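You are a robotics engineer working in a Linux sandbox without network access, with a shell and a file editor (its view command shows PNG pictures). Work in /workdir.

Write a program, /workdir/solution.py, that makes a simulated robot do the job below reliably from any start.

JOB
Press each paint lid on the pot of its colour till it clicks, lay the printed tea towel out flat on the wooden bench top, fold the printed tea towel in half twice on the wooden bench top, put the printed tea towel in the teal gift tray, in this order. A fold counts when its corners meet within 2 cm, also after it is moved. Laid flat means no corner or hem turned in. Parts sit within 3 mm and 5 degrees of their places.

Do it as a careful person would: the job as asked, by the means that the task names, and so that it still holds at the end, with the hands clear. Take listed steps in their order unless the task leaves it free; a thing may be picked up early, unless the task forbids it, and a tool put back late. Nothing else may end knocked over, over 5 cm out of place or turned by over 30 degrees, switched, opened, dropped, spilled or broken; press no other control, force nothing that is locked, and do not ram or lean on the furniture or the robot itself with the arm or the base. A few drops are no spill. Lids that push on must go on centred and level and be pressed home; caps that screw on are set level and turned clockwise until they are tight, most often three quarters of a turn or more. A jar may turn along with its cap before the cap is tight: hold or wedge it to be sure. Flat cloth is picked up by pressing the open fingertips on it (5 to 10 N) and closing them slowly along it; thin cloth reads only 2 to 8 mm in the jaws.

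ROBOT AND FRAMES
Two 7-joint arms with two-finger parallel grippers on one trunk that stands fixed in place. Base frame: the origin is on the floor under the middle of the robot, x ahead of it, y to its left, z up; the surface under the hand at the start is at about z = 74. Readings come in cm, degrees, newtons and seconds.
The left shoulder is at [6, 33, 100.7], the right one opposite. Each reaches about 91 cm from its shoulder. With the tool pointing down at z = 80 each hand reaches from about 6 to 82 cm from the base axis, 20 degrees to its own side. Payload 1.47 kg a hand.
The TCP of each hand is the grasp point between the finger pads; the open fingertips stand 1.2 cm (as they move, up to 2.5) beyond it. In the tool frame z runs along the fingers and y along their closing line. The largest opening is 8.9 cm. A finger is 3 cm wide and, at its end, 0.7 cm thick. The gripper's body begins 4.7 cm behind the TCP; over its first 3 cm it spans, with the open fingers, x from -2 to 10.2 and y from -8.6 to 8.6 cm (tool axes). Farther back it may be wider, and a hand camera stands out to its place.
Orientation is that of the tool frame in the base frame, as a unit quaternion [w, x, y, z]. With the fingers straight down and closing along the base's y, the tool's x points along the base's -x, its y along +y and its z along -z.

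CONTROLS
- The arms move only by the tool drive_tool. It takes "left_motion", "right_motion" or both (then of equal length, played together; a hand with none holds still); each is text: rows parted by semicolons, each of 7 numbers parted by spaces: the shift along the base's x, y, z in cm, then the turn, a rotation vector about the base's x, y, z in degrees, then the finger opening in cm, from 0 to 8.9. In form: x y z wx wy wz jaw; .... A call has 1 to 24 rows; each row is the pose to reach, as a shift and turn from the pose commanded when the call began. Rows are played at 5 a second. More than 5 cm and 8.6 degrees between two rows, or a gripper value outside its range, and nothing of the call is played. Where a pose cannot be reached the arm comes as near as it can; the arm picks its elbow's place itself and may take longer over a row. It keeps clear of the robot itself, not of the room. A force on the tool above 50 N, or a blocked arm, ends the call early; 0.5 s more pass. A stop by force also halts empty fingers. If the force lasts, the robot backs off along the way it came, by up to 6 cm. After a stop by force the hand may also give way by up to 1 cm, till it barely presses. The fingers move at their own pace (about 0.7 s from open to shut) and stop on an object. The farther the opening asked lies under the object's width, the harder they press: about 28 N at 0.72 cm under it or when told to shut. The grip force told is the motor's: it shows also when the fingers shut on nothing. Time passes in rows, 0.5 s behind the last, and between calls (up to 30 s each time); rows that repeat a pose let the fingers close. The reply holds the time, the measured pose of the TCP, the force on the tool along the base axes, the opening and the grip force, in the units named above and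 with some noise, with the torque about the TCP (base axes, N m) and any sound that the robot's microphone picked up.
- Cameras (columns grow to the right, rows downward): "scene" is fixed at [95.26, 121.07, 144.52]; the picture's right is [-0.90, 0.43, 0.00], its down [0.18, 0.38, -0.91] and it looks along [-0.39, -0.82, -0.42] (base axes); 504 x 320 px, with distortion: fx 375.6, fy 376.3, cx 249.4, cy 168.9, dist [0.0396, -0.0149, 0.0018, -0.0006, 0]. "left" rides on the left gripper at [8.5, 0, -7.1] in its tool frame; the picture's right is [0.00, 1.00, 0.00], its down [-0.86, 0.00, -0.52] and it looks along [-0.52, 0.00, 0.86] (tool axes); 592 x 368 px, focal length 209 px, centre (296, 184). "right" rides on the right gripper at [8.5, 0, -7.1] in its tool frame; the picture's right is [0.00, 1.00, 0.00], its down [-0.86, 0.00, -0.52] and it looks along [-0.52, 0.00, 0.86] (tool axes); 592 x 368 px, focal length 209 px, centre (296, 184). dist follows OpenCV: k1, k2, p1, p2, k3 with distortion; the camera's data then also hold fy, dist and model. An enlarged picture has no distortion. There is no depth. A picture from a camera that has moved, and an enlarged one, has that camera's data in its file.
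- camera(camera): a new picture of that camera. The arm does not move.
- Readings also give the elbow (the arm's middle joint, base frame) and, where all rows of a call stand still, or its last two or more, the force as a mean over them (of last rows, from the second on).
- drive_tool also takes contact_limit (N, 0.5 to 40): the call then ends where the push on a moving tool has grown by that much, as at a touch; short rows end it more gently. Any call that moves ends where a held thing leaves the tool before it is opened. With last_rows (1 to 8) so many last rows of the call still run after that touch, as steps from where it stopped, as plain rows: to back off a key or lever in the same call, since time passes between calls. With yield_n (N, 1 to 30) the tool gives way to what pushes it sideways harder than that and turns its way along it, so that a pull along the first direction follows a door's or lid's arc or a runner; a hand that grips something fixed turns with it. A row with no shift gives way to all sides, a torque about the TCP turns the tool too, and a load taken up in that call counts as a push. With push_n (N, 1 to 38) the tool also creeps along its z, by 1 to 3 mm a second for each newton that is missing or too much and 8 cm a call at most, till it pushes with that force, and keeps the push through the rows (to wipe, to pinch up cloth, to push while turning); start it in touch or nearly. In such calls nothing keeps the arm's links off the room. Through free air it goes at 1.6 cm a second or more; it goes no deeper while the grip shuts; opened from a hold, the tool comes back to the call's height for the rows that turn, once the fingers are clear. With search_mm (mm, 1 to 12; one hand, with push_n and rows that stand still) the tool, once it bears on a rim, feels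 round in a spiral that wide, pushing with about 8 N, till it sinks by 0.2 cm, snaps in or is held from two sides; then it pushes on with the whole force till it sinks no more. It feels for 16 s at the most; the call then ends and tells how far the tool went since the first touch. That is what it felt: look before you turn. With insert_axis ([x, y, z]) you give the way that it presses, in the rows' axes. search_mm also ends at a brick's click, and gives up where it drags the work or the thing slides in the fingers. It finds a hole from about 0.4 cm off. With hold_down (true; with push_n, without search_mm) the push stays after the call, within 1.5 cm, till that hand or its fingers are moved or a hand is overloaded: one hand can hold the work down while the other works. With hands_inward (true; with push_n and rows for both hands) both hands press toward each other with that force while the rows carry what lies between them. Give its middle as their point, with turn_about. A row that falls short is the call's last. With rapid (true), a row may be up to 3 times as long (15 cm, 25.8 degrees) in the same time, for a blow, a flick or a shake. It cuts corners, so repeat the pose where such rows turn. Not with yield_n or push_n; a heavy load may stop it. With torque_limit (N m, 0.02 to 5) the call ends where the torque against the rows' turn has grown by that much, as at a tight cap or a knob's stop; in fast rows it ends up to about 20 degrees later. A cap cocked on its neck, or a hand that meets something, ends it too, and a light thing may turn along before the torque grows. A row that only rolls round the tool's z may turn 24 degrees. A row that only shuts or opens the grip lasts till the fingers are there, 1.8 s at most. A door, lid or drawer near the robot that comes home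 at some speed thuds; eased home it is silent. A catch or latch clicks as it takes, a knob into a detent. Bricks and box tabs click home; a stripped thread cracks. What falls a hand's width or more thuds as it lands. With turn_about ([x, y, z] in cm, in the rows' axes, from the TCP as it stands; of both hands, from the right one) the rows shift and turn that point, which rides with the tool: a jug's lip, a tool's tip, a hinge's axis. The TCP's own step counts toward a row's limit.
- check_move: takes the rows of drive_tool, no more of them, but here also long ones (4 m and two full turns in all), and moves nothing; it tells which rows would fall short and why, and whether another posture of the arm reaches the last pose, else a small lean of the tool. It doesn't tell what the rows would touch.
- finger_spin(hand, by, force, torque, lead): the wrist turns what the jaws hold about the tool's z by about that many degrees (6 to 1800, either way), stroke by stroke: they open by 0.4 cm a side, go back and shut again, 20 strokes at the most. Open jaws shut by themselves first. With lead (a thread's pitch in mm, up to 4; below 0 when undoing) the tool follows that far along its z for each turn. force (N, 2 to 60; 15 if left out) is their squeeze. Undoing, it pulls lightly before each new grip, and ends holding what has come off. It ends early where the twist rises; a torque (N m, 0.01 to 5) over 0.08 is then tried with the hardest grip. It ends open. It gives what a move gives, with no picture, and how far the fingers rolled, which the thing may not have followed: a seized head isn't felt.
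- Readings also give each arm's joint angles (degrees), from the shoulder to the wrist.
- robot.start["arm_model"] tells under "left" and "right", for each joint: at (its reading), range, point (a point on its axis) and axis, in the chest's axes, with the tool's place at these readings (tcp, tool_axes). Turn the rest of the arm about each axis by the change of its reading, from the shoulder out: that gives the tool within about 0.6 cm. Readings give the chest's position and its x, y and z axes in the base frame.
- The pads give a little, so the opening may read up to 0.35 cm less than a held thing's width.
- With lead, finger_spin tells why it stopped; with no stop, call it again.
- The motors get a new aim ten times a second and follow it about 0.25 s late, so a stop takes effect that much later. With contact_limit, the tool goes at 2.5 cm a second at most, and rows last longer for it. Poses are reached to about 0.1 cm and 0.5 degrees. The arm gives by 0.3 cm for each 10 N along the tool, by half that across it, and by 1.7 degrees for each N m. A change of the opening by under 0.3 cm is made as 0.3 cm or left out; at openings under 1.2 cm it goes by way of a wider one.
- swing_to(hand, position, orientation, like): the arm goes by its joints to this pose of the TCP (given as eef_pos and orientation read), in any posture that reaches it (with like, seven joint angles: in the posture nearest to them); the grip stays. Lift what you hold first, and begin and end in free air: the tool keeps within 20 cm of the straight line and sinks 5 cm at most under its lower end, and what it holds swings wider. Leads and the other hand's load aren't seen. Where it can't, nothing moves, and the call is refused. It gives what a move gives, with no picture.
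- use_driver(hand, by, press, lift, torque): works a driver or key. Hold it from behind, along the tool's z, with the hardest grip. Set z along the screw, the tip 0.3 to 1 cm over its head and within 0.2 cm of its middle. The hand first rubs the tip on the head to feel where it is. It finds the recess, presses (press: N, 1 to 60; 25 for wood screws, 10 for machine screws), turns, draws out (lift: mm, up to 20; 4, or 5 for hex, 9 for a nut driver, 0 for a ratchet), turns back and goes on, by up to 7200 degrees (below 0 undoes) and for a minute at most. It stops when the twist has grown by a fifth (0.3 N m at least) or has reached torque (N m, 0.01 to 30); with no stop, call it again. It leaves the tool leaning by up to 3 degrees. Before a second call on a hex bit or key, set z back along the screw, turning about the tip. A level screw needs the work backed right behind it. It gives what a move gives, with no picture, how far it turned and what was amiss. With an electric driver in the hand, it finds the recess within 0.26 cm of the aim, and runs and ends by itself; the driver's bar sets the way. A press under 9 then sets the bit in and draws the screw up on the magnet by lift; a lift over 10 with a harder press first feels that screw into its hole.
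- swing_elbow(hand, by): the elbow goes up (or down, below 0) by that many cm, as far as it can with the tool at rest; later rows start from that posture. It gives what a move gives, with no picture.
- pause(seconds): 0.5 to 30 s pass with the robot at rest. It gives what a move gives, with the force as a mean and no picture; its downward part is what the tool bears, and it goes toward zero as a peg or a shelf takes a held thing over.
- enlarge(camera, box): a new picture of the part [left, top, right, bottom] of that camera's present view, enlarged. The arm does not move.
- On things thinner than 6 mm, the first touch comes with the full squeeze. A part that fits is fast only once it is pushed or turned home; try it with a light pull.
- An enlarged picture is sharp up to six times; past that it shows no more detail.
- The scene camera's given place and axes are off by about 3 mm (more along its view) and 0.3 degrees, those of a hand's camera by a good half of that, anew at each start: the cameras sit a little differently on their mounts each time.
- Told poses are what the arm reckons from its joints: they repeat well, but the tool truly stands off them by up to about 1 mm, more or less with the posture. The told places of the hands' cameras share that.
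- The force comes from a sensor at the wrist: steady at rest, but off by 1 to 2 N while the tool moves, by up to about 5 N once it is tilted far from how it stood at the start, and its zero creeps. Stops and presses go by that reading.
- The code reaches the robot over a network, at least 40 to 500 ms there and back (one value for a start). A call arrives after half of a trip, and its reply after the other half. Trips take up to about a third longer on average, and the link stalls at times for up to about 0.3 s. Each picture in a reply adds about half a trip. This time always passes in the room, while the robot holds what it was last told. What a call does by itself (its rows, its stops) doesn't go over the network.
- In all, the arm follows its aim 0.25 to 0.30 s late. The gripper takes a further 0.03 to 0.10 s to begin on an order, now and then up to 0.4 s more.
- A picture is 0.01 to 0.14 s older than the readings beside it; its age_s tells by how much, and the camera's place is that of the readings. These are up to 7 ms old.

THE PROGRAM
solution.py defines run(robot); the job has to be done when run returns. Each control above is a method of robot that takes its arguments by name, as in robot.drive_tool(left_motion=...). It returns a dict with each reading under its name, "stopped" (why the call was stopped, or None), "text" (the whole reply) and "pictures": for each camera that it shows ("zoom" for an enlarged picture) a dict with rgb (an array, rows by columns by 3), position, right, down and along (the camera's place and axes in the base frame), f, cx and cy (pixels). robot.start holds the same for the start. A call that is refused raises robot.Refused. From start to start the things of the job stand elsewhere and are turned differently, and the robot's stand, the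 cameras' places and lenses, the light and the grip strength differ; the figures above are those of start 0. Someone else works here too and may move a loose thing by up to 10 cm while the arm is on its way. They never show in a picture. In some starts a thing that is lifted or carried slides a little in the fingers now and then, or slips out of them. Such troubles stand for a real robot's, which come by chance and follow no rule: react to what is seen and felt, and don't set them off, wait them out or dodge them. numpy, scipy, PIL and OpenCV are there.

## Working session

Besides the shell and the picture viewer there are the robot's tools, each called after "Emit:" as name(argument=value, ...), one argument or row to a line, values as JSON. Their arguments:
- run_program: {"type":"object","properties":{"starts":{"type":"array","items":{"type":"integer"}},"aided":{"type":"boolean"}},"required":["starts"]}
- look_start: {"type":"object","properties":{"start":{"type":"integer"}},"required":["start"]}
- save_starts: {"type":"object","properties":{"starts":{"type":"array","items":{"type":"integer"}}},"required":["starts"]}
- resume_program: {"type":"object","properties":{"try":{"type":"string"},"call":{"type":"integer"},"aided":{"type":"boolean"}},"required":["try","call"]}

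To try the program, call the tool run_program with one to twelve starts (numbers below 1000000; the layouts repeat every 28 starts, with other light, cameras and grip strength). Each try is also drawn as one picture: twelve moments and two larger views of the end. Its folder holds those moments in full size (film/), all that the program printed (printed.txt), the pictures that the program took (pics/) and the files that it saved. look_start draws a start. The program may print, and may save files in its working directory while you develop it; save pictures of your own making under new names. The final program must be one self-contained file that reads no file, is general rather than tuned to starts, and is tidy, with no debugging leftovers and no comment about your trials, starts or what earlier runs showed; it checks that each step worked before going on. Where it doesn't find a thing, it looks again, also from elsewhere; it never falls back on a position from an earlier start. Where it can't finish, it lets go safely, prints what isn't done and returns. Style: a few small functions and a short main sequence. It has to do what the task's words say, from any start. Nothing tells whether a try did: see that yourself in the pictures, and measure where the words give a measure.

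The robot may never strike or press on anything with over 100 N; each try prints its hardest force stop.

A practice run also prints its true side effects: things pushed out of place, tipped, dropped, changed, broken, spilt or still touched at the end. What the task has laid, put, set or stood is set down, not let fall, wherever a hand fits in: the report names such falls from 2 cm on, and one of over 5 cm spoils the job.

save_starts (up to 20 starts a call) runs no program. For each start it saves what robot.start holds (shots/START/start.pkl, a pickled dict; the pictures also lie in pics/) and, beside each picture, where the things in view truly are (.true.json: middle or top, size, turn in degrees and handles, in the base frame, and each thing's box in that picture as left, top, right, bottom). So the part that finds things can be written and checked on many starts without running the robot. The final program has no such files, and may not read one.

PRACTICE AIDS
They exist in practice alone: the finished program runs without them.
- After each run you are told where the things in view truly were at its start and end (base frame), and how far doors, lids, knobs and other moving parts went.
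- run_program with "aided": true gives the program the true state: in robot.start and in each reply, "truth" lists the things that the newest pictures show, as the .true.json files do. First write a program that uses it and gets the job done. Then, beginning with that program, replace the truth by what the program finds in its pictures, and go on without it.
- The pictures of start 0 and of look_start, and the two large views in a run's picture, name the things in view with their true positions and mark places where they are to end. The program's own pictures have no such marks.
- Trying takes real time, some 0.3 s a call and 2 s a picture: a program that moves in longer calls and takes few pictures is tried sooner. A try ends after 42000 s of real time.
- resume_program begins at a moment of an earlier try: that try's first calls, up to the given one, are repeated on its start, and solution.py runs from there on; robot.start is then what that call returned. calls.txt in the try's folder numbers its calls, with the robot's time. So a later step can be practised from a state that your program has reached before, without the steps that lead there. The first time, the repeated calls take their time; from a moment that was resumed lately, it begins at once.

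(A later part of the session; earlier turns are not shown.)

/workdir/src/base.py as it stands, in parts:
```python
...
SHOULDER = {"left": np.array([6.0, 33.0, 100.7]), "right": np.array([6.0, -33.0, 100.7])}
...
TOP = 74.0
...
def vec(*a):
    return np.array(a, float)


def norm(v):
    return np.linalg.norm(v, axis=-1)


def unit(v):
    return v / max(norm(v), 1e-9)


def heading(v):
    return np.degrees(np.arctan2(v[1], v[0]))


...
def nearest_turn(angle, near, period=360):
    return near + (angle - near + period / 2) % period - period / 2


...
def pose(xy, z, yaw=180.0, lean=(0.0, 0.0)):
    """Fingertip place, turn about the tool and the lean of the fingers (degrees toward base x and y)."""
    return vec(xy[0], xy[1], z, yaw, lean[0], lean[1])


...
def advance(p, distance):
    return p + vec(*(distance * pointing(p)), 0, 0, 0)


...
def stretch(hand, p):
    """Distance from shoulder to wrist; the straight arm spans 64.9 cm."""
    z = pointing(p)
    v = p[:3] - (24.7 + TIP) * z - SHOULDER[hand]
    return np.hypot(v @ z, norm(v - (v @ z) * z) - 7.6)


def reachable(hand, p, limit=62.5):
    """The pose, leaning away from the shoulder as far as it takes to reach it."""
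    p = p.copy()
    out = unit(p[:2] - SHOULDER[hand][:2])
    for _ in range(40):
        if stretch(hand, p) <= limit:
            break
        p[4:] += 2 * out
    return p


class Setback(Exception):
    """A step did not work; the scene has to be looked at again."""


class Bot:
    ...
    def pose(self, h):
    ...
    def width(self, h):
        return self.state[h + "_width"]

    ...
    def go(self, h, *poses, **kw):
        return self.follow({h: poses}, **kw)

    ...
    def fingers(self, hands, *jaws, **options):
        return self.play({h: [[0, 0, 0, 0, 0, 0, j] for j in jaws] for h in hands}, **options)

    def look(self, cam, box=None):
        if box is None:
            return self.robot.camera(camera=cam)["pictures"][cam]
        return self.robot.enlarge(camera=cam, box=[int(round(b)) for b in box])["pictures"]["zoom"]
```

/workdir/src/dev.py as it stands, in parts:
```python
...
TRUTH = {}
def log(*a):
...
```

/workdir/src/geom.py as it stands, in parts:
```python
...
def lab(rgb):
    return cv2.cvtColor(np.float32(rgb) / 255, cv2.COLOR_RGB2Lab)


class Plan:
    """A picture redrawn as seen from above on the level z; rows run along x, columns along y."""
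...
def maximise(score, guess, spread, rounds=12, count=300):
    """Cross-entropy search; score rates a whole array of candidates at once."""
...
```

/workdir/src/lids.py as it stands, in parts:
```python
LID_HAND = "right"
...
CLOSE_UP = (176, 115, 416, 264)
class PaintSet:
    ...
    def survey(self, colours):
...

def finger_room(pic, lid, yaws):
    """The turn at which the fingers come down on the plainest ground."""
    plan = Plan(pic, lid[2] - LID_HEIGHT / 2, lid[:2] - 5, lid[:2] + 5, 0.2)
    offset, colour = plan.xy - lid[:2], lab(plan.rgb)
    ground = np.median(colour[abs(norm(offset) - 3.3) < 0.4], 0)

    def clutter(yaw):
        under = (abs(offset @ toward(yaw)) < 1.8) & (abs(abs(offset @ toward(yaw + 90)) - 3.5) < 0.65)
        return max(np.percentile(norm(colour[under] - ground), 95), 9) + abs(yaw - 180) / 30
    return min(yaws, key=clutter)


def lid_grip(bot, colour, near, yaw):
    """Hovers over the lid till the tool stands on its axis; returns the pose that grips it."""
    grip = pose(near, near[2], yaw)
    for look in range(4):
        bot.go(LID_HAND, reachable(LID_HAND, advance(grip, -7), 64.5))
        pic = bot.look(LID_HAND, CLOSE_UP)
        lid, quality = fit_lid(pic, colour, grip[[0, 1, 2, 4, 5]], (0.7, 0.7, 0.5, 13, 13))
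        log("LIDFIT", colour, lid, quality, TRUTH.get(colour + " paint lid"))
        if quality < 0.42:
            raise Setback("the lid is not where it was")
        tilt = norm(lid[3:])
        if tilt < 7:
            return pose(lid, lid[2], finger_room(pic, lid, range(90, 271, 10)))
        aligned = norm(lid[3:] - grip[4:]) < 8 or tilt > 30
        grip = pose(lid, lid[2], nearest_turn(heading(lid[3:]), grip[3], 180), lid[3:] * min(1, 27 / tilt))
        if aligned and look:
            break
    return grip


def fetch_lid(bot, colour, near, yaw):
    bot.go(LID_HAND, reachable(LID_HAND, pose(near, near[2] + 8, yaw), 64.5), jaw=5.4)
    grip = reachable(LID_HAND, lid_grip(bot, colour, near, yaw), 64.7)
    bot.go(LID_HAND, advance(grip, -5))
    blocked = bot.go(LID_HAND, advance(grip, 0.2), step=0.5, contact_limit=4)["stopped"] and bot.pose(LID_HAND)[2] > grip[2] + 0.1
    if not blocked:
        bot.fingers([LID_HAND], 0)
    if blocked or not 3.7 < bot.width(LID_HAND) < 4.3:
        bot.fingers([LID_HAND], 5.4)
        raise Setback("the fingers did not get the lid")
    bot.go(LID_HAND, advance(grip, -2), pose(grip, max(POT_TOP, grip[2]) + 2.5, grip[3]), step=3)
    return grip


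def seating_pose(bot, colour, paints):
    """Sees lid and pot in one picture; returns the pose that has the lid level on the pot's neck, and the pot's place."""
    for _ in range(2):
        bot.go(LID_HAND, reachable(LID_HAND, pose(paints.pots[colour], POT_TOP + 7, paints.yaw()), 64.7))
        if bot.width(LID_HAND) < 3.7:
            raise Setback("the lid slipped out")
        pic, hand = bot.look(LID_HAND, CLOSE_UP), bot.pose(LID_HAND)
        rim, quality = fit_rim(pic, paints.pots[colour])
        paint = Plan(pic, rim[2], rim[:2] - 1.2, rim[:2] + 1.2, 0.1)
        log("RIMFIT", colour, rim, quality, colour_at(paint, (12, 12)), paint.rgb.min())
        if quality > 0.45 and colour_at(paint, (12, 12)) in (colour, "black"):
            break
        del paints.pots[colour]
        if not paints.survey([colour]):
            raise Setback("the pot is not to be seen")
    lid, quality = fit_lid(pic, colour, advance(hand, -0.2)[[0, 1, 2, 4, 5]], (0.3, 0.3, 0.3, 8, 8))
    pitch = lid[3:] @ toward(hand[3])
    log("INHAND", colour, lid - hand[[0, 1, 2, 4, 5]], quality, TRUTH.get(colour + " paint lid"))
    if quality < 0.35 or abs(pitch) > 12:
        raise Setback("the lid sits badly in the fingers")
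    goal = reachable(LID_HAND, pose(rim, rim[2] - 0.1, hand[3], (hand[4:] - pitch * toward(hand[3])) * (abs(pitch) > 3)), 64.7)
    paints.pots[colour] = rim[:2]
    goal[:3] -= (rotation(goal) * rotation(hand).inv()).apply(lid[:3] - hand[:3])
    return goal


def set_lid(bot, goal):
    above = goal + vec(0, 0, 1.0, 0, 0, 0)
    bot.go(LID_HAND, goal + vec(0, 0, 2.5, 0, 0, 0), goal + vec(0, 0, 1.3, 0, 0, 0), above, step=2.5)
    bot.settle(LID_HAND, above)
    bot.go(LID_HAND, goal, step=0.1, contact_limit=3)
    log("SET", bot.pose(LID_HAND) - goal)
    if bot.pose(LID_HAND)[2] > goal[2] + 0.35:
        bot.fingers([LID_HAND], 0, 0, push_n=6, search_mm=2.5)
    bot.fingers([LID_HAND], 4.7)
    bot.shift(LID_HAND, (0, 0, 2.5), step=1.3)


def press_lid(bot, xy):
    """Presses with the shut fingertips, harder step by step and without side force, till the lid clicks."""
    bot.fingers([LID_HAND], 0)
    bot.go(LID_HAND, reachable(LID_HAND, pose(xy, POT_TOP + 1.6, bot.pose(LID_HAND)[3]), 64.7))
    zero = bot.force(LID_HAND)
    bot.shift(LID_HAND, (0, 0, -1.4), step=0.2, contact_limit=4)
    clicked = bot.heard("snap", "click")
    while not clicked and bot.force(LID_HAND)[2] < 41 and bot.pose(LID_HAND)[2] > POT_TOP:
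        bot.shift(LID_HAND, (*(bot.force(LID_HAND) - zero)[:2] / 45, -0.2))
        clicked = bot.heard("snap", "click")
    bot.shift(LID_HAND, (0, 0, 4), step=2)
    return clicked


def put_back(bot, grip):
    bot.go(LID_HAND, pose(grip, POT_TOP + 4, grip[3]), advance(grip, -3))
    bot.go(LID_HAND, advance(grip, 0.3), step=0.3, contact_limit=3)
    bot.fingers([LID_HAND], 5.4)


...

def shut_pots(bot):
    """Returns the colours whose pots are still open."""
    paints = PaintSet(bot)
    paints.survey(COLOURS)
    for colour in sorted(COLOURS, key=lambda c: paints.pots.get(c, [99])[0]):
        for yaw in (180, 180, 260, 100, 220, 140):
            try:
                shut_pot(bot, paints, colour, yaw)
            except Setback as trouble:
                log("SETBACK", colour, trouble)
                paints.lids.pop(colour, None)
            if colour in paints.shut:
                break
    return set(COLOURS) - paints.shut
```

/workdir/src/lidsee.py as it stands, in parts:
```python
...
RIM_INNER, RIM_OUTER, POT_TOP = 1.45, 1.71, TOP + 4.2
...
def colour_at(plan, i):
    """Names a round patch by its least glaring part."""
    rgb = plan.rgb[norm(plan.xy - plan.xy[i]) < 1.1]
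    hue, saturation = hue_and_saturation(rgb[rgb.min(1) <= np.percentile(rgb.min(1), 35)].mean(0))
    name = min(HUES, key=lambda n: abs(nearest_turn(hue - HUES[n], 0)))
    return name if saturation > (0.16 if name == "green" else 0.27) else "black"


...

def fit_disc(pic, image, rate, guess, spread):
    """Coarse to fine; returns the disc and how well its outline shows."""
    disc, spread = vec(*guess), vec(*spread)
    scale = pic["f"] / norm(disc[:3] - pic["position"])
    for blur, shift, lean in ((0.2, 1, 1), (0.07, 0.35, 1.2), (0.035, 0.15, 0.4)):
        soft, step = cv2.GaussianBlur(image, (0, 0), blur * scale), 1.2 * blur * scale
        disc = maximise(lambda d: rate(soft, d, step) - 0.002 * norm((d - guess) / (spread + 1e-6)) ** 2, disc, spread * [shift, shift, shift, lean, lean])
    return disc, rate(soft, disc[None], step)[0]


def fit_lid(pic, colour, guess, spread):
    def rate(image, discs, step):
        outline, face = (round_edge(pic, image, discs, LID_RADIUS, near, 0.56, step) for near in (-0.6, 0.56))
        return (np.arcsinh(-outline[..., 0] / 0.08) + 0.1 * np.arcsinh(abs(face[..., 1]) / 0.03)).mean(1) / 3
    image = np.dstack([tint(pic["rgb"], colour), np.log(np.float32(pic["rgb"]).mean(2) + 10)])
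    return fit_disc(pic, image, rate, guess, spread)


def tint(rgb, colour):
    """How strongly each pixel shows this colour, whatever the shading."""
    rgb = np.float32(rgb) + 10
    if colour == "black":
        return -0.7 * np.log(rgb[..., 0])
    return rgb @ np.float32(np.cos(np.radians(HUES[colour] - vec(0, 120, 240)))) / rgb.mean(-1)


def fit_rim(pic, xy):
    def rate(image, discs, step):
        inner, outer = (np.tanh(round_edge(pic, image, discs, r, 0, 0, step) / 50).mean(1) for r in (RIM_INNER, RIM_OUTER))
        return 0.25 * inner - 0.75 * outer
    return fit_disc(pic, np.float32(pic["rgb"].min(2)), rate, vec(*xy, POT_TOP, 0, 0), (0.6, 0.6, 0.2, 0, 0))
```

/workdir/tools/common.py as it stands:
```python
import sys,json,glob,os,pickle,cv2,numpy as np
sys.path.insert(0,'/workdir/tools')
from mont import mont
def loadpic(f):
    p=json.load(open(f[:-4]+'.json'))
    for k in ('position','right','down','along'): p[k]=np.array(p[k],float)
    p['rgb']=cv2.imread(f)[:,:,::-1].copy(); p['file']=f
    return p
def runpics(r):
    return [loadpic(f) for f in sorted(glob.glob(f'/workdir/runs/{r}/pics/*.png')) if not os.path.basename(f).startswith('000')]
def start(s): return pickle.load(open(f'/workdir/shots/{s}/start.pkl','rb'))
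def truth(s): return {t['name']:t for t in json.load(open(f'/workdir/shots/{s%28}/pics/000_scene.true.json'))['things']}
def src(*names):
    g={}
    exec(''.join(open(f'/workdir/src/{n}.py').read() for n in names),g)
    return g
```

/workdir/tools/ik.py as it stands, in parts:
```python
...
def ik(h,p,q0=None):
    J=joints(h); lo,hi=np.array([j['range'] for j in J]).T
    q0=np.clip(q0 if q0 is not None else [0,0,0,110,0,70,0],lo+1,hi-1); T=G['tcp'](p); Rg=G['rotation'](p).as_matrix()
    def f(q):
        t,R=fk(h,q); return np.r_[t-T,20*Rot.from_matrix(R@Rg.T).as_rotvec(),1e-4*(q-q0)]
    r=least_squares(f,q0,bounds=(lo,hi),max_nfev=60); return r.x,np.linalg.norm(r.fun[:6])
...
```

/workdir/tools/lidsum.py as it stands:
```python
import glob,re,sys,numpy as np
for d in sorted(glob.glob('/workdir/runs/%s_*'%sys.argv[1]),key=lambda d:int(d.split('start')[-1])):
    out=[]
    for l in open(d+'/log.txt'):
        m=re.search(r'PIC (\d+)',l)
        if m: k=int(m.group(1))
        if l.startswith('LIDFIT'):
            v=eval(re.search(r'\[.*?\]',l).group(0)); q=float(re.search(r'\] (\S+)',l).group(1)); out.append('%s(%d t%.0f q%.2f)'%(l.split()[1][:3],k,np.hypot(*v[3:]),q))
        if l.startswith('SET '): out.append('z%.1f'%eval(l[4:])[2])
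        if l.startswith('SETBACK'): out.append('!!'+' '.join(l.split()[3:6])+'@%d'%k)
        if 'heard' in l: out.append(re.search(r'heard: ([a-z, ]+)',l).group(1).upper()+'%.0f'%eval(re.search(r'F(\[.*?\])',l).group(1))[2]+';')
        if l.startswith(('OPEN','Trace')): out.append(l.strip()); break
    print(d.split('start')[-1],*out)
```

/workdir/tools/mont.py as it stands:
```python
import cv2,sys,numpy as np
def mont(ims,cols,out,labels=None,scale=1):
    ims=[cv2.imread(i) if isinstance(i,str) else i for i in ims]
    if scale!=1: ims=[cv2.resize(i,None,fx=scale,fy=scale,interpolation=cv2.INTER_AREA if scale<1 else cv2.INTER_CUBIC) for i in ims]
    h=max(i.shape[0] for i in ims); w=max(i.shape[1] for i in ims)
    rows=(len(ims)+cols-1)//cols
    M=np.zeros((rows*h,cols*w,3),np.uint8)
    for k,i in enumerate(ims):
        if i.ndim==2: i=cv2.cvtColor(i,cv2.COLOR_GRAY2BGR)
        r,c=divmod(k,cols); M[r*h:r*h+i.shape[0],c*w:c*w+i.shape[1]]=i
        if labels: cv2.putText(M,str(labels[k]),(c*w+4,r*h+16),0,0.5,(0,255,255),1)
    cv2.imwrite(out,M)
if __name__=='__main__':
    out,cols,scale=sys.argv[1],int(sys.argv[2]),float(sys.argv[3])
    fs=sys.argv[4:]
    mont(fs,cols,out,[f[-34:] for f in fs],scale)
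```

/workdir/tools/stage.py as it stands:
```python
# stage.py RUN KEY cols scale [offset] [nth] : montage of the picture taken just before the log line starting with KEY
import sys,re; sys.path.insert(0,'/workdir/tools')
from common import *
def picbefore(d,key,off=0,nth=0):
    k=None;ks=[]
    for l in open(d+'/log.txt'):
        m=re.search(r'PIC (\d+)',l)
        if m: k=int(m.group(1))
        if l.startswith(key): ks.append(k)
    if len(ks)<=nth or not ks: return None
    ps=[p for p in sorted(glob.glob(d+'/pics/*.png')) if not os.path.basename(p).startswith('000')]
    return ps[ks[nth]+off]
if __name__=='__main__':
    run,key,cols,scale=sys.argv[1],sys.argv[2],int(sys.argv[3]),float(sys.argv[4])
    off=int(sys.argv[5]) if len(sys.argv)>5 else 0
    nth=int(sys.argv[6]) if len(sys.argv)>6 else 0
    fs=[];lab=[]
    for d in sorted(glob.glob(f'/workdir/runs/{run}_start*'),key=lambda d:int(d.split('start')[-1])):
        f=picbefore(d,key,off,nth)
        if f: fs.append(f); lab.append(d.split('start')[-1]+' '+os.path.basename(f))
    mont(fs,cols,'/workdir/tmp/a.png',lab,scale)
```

```bash
cd /workdir && python3 - <<'EOF'
s=open('src/base.py').read()
a,b=s.index('def reachable'),s.index('class Setback')
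s=s[:a]+'''def reachable(hand, p, limit=62.5):
    """The pose, leaning toward or away from the shoulder as far as it takes to reach it."""
    p = p.copy()
    out = p[:2] - SHOULDER[hand][:2]
    p[4:] -= unit(out) * max(0, 19 - norm(out) - 0.5 * (p[2] - TOP)) / 0.3
    for _ in range(40):
        if stretch(hand, p) > limit:
            p[4:] += 2 * unit(out)
    return p


'''+s[b:]
open('src/base.py','w').write(s)

s=open('src/lidsee.py').read()
a,b=s.index('def fit_disc'),s.index('def fit_lid')
s=s[:a]+'''def fit_disc(pic, image, rate, guess, spread):
    """Coarse to fine, from several tilts; returns the disc and how well its outline shows."""
    spread, scale = vec(*spread), pic["f"] / norm(guess[:3] - pic["position"])
    pitch = vec(0, 0, 0, *unit(pic["along"][:2])) * spread
    fits = []
    for disc in np.unique([guess - 1.5 * pitch, guess, guess + 1.5 * pitch], axis=0):
        for blur, shift, lean in ((0.2, 1, 0.2), (0.07, 0.35, 0.6), (0.035, 0.15, 0.3)):
            soft, step = cv2.GaussianBlur(image, (0, 0), blur * scale), 1.2 * blur * scale
            disc = maximise(lambda d: rate(soft, d, step) - 0.002 * norm((d - guess) / (spread + 1e-6)) ** 2, disc, spread * [shift, shift, shift, lean, lean], 9, 160)
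        fits.append((disc, rate(soft, disc[None], step)[0]))
    return max(fits, key=lambda fit: fit[1])


'''+s[b:]
s=s.replace("return -0.7 * np.log(rgb[..., 0])","return 0.8 * np.log(rgb[..., 2]) - 1.3 * np.log(rgb[..., 0])")
open('src/lidsee.py','w').write(s)

s=open('src/lids.py').read()
a,b=s.index('def lid_grip'),s.index('def set_lid')
s=s[:a]+'''def fetch_lid(bot, colour, near, yaw):
    bot.go(LID_HAND, upright(near, near[2] + 7.5, yaw), jaw=5.4)
    pic = bot.look(LID_HAND, CLOSE_UP)
    lid, quality = fit_lid(pic, colour, vec(*near, 0, 0), (0.7, 0.7, 0.5, 13, 13))
    log("LIDFIT", colour, lid, quality, TRUTH.get(colour + " paint lid"))
    if quality < 0.42:
        raise Setback("the lid is not where it was")
    yaw = finger_room(pic, lid) if norm(lid[3:]) < 9 else nearest_turn(heading(lid[3:]), 180, 180)
    bot.go(LID_HAND, upright(lid, lid[2] + 5, yaw))
    bot.go(LID_HAND, upright(lid, lid[2] - 0.9, yaw), step=0.45, contact_limit=3.5)
    depth = lid[2] - bot.pose(LID_HAND)[2]
    if depth > -0.1:
        bot.shift(LID_HAND, (0, 0, np.clip(depth - 0.35, 0.05, 0.5)))
        bot.fingers([LID_HAND], 0)
    if not holds_lid(bot):
        bot.fingers([LID_HAND], 5.4)
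        raise Setback("the fingers did not get the lid")
    bot.go(LID_HAND, upright(lid, max(POT_TOP, lid[2]) + 2.5, yaw), step=3)


def seating_pose(bot, colour, paints):
    """Sees lid and pot in one picture; returns the pose that has the lid on the pot's neck."""
    for last in (False, True):
        bot.go(LID_HAND, upright(paints.pots[colour], POT_TOP + 7, paints.yaw()))
        if not holds_lid(bot):
            raise Setback("the lid slipped out")
        pic, hand = bot.look(LID_HAND, CLOSE_UP), bot.pose(LID_HAND)
        rim, quality = fit_rim(pic, paints.pots[colour])
        paint = colour_at(Plan(pic, rim[2], rim[:2] - 1.2, rim[:2] + 1.2, 0.1), (12, 12))
        log("RIMFIT", colour, rim, quality, paint)
        if quality > 0.45 and paint in (colour, "black"):
            break
        if last or not paints.survey([colour]):
            raise Setback("the pot is not to be seen")
    paints.pots[colour] = rim[:2]
    lid, quality = fit_lid(pic, colour, vec(*advance(hand, -0.3)[:3], 0, 0), (0.3, 0.3, 0.3, 10, 10))
    log("INHAND", colour, lid - hand[[0, 1, 2, 4, 5]], quality, TRUTH.get(colour + " paint lid"))
    if quality < 0.35 or norm(lid[3:]) > 9:
        raise Setback("the lid sits askew in the fingers")
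    goal = hand[:3] + rim[:3] - lid[:3]
    return upright(goal, goal[2] - 0.1, hand[3])


'''+s[b:]
a,b=s.index('def put_back'),s.index('def shut_pots')
s=s[:a]+'''def lay_aside(bot, paints):
    """Sets the held lid down on bare bench, where it lies level."""
    spot = np.mean(list(paints.pots.values()), 0) + (-3, 17)
    while any(norm(spot - lid[:2]) < 8 for lid in paints.lids.values()):
        spot[1] += 2
    bot.go(LID_HAND, upright(spot, POT_TOP + 5, 180))
    bot.go(LID_HAND, upright(spot, TOP, 180), step=0.45, contact_limit=5)
    bot.fingers([LID_HAND], 4.5, 5.4)


def shut_pot(bot, paints, colour, yaw):
    if not (colour in paints.pots and colour in paints.lids or paints.survey([colour])):
        raise Setback("lid or pot not found")
    fetch_lid(bot, colour, paints.lids[colour], yaw)
    set_lid(bot, seating_pose(bot, colour, paints))
    paints.lids[colour] = vec(*paints.pots[colour], POT_TOP)
    if press_lid(bot):
        paints.shut.add(colour)


'''+s[b:]
s=s.replace('''                paints.lids.pop(colour, None)
''','''                paints.lids.pop(colour, None)
                if holds_lid(bot):
                    lay_aside(bot, paints)
''')
s=s.replace('''def finger_room(pic, lid, yaws):''','''def upright(xy, z, yaw):
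    return reachable(LID_HAND, pose(xy, z, yaw), 64.7)


def holds_lid(bot):
    return 3.7 < bot.width(LID_HAND) < 4.35


def finger_room(pic, lid):''').replace("min(yaws, key=clutter)","min(range(90, 271, 10), key=clutter)")
s=s.replace("def press_lid(bot, xy):","def press_lid(bot):").replace("reachable(LID_HAND, pose(xy, POT_TOP + 1.6, bot.pose(LID_HAND)[3]), 64.7))","upright(bot.pose(LID_HAND), POT_TOP + 2.2, bot.pose(LID_HAND)[3]))").replace("(0, 0, -1.4), step=0.2","(0, 0, -2), step=0.25").replace("/ 45, -0.2))","/ 40, -0.3))").replace("[2] < 41 and","[2] < 40 and")
open('src/lids.py','w').write(s)
EOF
python3 tmp/t.py; cat > tmp/t3.py <<'EOF'
import sys,re; sys.path.insert(0,'tools')
from common import *
g=src('base','geom','lidsee'); globals().update(g)
np.set_printoptions(precision=2,suppress=True,linewidth=200)
rng=np.random.default_rng(1); Q=[]
for d in sorted(glob.glob('runs/008_*')):
    ps=[p for p in sorted(glob.glob(d+'/pics/*.png')) if not os.path.basename(p).startswith('000')]
    for l in open(d+'/log.txt'):
        m=re.search(r'PIC (\d+)',l)
        if m: k=int(m.group(1))
        m=re.search(r' r n=\d+ (\[.*?\])',l)
        if m: P=np.array(eval(m.group(1)))
        if l.startswith(('LIDFIT','INHAND')) and norm(P[4:])<3:
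            t=eval(re.findall(r'\{.*?\}',l)[0]); pic=loadpic(ps[k])
            if l[0]=='L': disc,q=fit_lid(pic,l.split()[1],vec(*P[:2],75.2,0,0),(0.7,0.7,0.5,13,13))
            else: disc,q=fit_lid(pic,l.split()[1],vec(*P[:2],P[2]+.3,0,0),(0.3,0.3,0.3,10,10))
            Q.append(q)
            if abs(norm(disc[3:])-t['tilt'])>4 or norm(disc[:3]-t['centre'])>.6: print(d,k,l[:12],disc,t['centre'],t['tilt'],q)
print(len(Q),np.sort(Q)[:5])
EOF
python3 tmp/t3.py
```

```text
POT runs/007_start11 8 black [ 0.17 -0.06 -0.24  0.01 -0.08 -0.07  0.17  0.03 -0.17  1.5   0.73  0.82]
POT runs/007_start11 24 blue [ 0.15 -0.13 -0.3  -0.06 -0.07 -0.03  0.22 -0.06 -0.27 -0.84  0.91  0.83]
POT runs/007_start15 8 black [-0.26 -0.11  0.06 -0.18 -0.12  0.   -0.08  0.01  0.06  4.76  0.51  0.85]
POT runs/007_start20 8 black [ 0.26  0.1  -0.23 -0.14  0.01  0.12  0.39  0.09 -0.35  6.2   0.69  0.84]
POT runs/007_start20 32 green [-0.04  0.05 -0.08 -0.07 -0.04 -0.01  0.03  0.09 -0.08  3.85  0.7   0.87]
TOP runs/007_start22 36 [ 44.14 -52.14  75.58 -19.58  -0.11] 24 0.7555249
POT runs/007_start23 8 black [ 0.37 -0.05 -0.39  0.03 -0.16 -0.1   0.34  0.11 -0.3   5.95  0.69  0.84]
TOP runs/007_start23 12 [ 55.96 -43.73  75.42 -21.44  -1.45] 26 0.7987647
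TOP runs/007_start25 4 [ 40.86 -46.78  75.48   0.42   4.89] 22 0.80985075
POT runs/007_start25 8 black [ -0.29  -0.02   0.35  -0.51  -0.07   0.3    0.21   0.05   0.05 -13.6    0.86   0.74]
TOP runs/007_start27 36 [ 43.32 -57.33  75.25  -0.45  11.27] 16 0.725564
POT runs/007_start9 8 black [ 0.08  0.05 -0.02 -0.21 -0.01  0.17  0.29  0.05 -0.2   3.93  0.67  0.76]
POT runs/007_start9 24 blue [-0.05 -0.07  0.02 -0.21 -0.    0.12  0.16 -0.06 -0.1   1.62  0.89  0.74]
0.5559654235839844
[0.03 0.06 0.07 0.76 0.8 ]
[0.18 0.13 0.17 0.84 0.07]
[-0.22 -0.44 -0.2  -3.38  0.54]
[ 0.07 -0.05 -0.04  0.03 -0.05 -0.03  0.03  0.02 -0.02  0.89  0.73  0.8 ]
[0.19 0.12 0.19 0.18 0.12 0.16 0.09 0.04 0.09 2.21 0.08 0.06]
[ -0.49  -0.26  -0.4   -0.51  -0.29  -0.3   -0.11  -0.1   -0.35 -13.6    0.51   0.58]
0.9998631473039332 [1. 1.]
runs/008_start39 21 INHAND blue  [ 64.04 -53.59  85.42   8.92  -8.04] [62.8, -53.3, 85.0] 35 0.32880515
runs/008_start48 7 LIDFIT green [ 45.34 -44.82  75.32 -17.42   6.91] [45.4, -44.8, 75.3] 23 0.74135524
runs/008_start51 9 LIDFIT orang [ 56.4  -43.93  75.59 -20.81   0.78] [56.1, -43.9, 75.4] 26 0.8384536
100 [0.33 0.65 0.66 0.66 0.67]
```

```bash
cd /workdir && sed -i 's/return 0.8 \* np.log(rgb\[..., 2\]) - 1.3 \* np.log(rgb\[..., 0\])/return -0.7 * np.log(rgb[..., 0]) - abs(rgb[..., 0] - rgb[..., 2]) \/ 150/' src/lidsee.py && python3 tmp/t.py | grep -v TOP; python3 tmp/t3.py
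```

```text
POT runs/007_start11 24 blue [ 0.15 -0.13 -0.3  -0.06 -0.07 -0.03  0.22 -0.06 -0.27 -0.84  0.91  0.83]
POT runs/007_start20 32 green [-0.04  0.05 -0.08 -0.07 -0.04 -0.01  0.03  0.09 -0.08  3.85  0.7   0.87]
POT runs/007_start25 8 black [ -0.31  -0.02   0.37  -0.51  -0.07   0.3    0.19   0.05   0.07 -13.52   0.9    0.74]
POT runs/007_start9 24 blue [-0.05 -0.07  0.02 -0.21 -0.    0.12  0.16 -0.06 -0.1   1.62  0.89  0.74]
0.7165036201477051
[0.03 0.06 0.08 0.7  0.82]
[0.18 0.13 0.17 0.8  0.07]
[-0.19 -0.46 -0.2  -3.38  0.54]
[ 0.05 -0.05 -0.04  0.03 -0.05 -0.03  0.03  0.01 -0.02  0.73  0.76  0.8 ]
[0.18 0.12 0.18 0.18 0.12 0.16 0.07 0.04 0.07 1.91 0.08 0.06]
[ -0.49  -0.26  -0.4   -0.51  -0.29  -0.3   -0.11  -0.1   -0.27 -13.52   0.56   0.58]
0.9979119374288022 [0.99 1.  ]
runs/008_start39 21 INHAND blue  [ 64.04 -53.59  85.42   8.92  -8.04] [62.8, -53.3, 85.0] 35 0.32880515
runs/008_start48 7 LIDFIT green [ 45.34 -44.82  75.32 -17.42   6.91] [45.4, -44.8, 75.3] 23 0.74135524
runs/008_start51 9 LIDFIT orang [ 56.4  -43.93  75.59 -20.81   0.78] [56.1, -43.9, 75.4] 26 0.8384536
100 [0.33 0.65 0.66 0.67 0.67]
```

```bash
cd /workdir && python3 tools/stage.py 006 length 4 0.7 && cp tmp/a.png tmp/b.png && python3 tools/stage.py 006 FLAT 4 0.7; grep -h -E "^(FLAT|FOLD1|FOLD2|TRAY)" runs/006_start0/log.txt | cut -c1-420
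```

```text
FLAT {'name': 'printed tea towel', 'centre': [38.5, -15.1, 74.4], 'corners': [[29.6, -31.9, 75.7], [40.9, -39.5, 75.7], [58.5, -18.9, 74.6], [27.8, 13.1, 74.6]], 'top_z': 76.9, 'own_corners': [[27.8, 13.1, 74.6], [55.4, -8.5, 74.1], [41.5, -33.2, 76.0], [58.5, -18.9, 74.6]], 'lies_open': 0.56}
FOLD1 {'name': 'printed tea towel', 'centre': [38.5, -15.1, 74.4], 'corners': [[29.6, -31.9, 75.7], [40.9, -39.5, 75.7], [58.5, -18.9, 74.6], [27.8, 13.1, 74.6]], 'top_z': 76.9, 'own_corners': [[27.8, 13.1, 74.6], [55.4, -8.5, 74.1], [41.5, -33.2, 76.0], [58.5, -18.9, 74.6]], 'lies_open': 0.56}
FOLD2 {'name': 'printed tea towel', 'centre': [38.5, -15.1, 74.4], 'corners': [[29.6, -31.9, 75.7], [40.9, -39.5, 75.7], [58.5, -18.9, 74.6], [27.8, 13.1, 74.6]], 'top_z': 76.9, 'own_corners': [[27.8, 13.1, 74.6], [55.4, -8.5, 74.1], [41.5, -33.2, 76.0], [58.5, -18.9, 74.6]], 'lies_open': 0.56}
TRAY {'name': 'printed tea towel', 'centre': [38.5, -15.1, 74.4], 'corners': [[29.6, -31.9, 75.7], [40.9, -39.5, 75.7], [58.5, -18.9, 74.6], [27.8, 13.1, 74.6]], 'top_z': 76.9, 'own_corners': [[27.8, 13.1, 74.6], [55.4, -8.5, 74.1], [41.5, -33.2, 76.0], [58.5, -18.9, 74.6]], 'lies_open': 0.56}
```

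View /workdir/tmp/b.png

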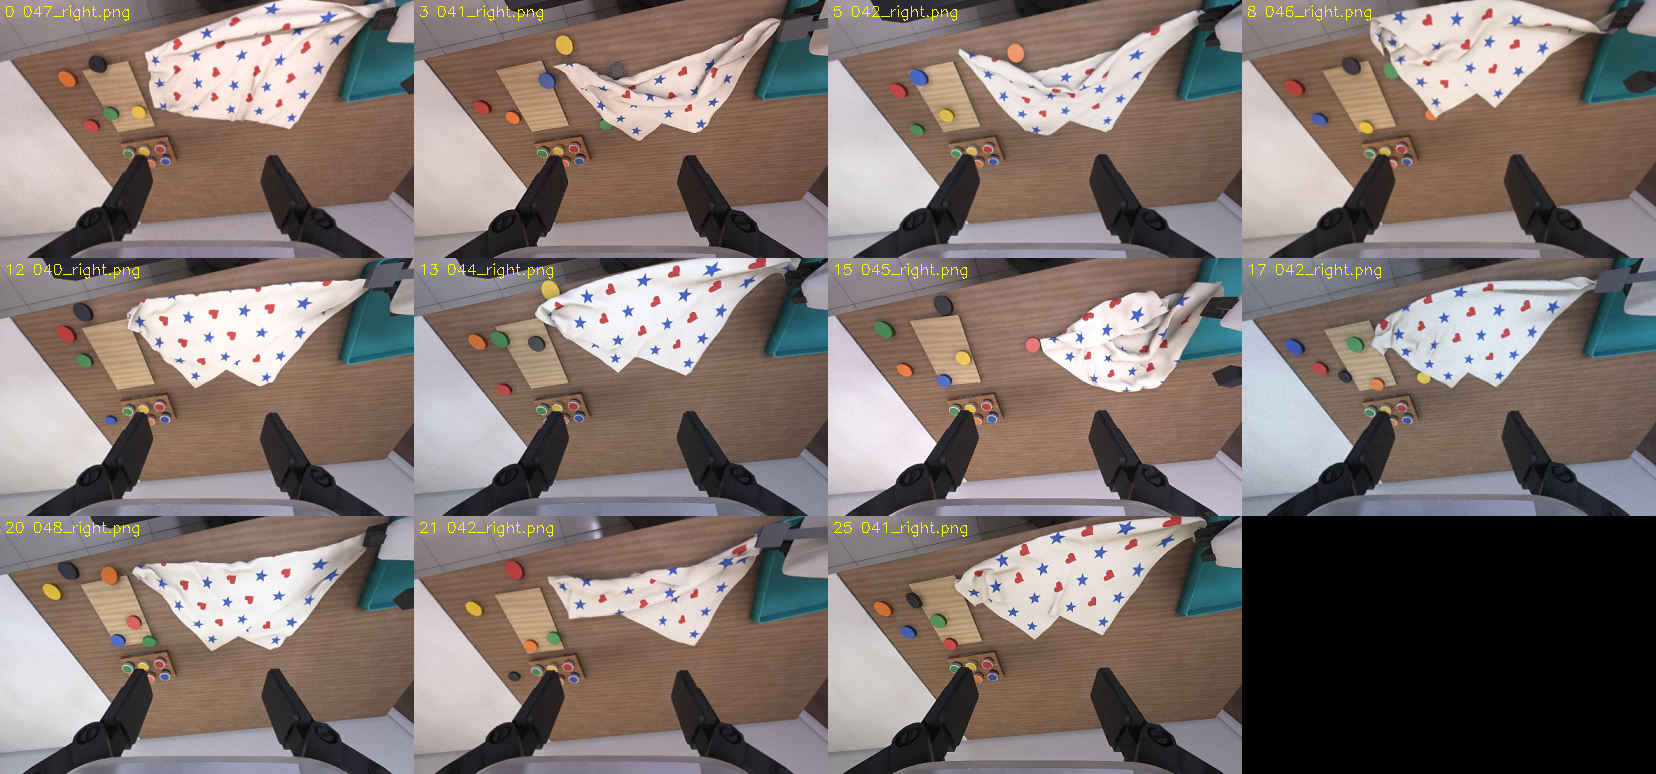

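View /workdir/tmp/a.png

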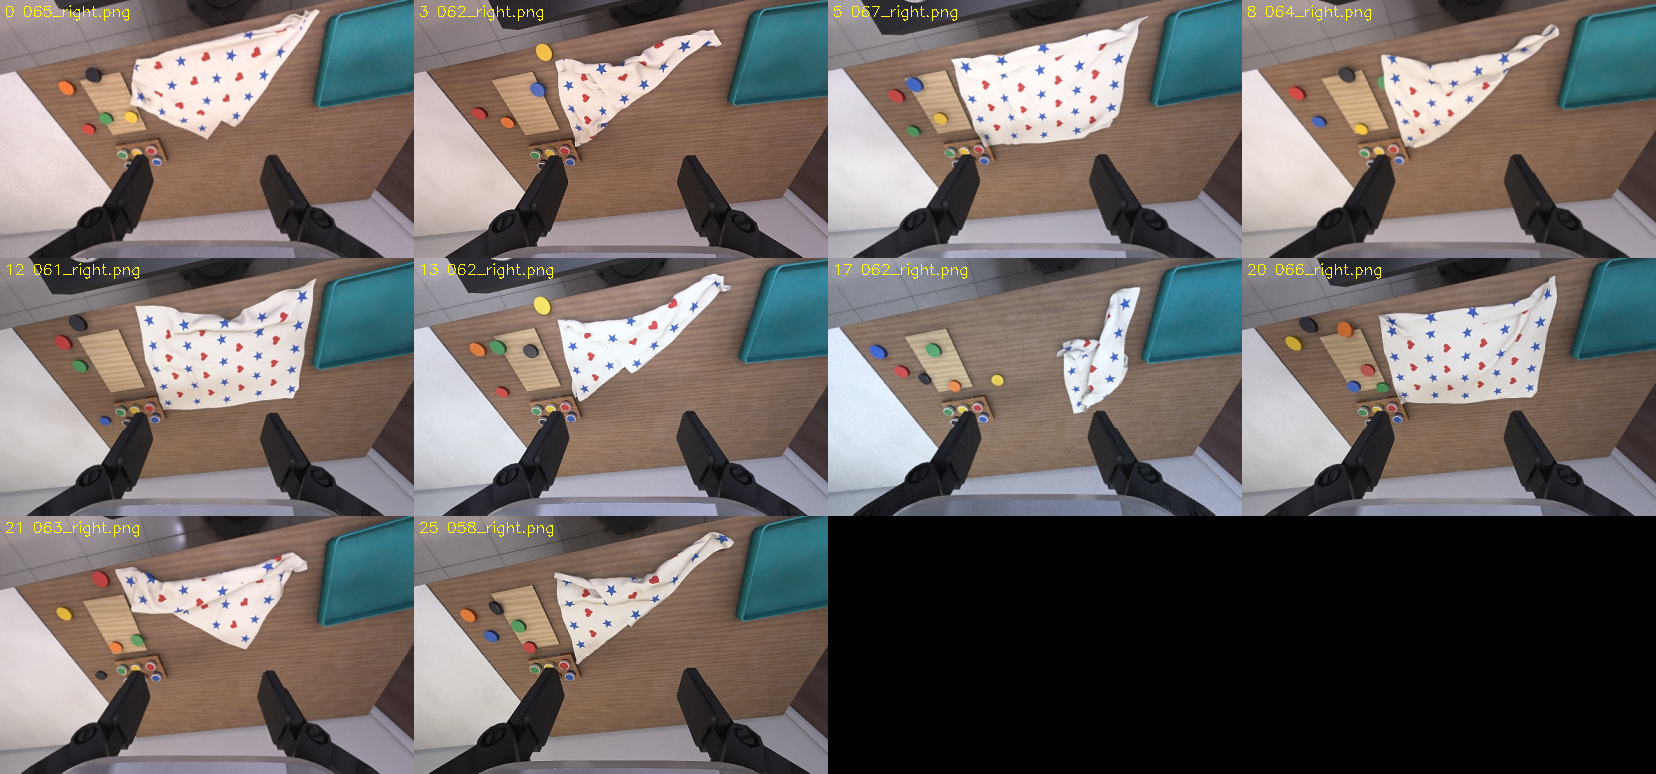

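```bash
cd /workdir && python3 - <<'EOF'
import sys; sys.path.insert(0,'tools')
from stage import *
fs=[];lab=[]
for s in (5,12,20):
    d=f'/workdir/runs/006_start{s}'
    for key,off in (('FOLD1',-2),('FOLD1',-1),('FOLD1',0),('FOLD2',0)):
        im=cv2.imread(picbefore(d,key,off)); 
        im=im[120:330,130:460] if off else im[0:260,90:500]
        fs.append(cv2.resize(im,(450,285))); lab.append(f'{s} {key}{off}')
    print(s,[re.search(r"own_corners': (.*?\]\])",l).group(1) for l in open(d+'/log.txt') if l.startswith(('FLAT','FOLD1'))])
mont(fs,4,'tmp/a.png',lab)
EOF
grep -n -B3 "^FLAT" runs/006_start12/log.txt | cut -c1-150; tail -n +1 runs/006_start12/calls.txt | sed -n '1,3p;56,64p' | cut -c1-120
```

```text
5 ['[[23.9, 16.7, 76.7], [52.1, 12.1, 74.1], [52.0, -30.9, 77.9], [30.3, -31.0, 74.3]]', '[[21.9, 16.4, 76.0], [30.1, 8.0, 74.3], [32.4, -31.0, 76.9], [31.5, -30.1, 74.3]]']
12 ['[[24.4, 17.5, 75.6], [58.1, 16.2, 74.1], [56.4, -30.5, 74.9], [22.3, -26.8, 74.3]]', '[[23.2, 20.6, 74.8], [25.3, 17.2, 74.4], [55.4, -14.8, 74.5], [24.5, -27.8, 74.5]]']
20 ['[[23.9, 7.4, 74.1], [58.4, 6.1, 74.1], [52.7, -40.6, 76.5], [27.4, -35.7, 74.2]]', '[[26.6, 9.6, 74.6], [28.6, 7.7, 75.9], [31.0, -38.2, 75.2], [29.1, -37.2, 74.3]]']
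52-#46 [1200] t=100.2  r n=24 [31.39, -13.04, 106.89, 318.78, 0.08, 0.21] F[0.2, 0.3, -0.2] w8.87 j7=-72 |   
53-#47 [1204] t=101.9  r n=4 [32.37, -9.69, 108.06, 350.13, -0.21, 0.25] F[0.3, 0.0, -0.4] w8.87 j7=-98 |   
54-#48 [1206] PIC 15 right [[24.4, 17.5, 75.6], [58.1, 16.2, 74.1], [56.4, -30.5, 74.9], [22.3, -26.8, 74.3]] 0.9 77.8
55:FLAT {'name': 'printed tea towel', 'centre': [41.5, -5.7, 74.4], 'corners': [[22.3, -26.8, 74.3], [56.4, -30.5, 74.9], [58.7, 16.8, 75.3], [24.4, 1
1 3.1 s drive_tool
2 3.3 s camera
3 6.2 s drive_tool
56 128.2 s camera
57 129.8 s drive_tool
58 132.0 s drive_tool
59 137.1 s drive_tool
60 137.3 s camera
61 139.5 s drive_tool
62 145.1 s drive_tool
63 148.8 s drive_tool
64 151.3 s drive_tool
```

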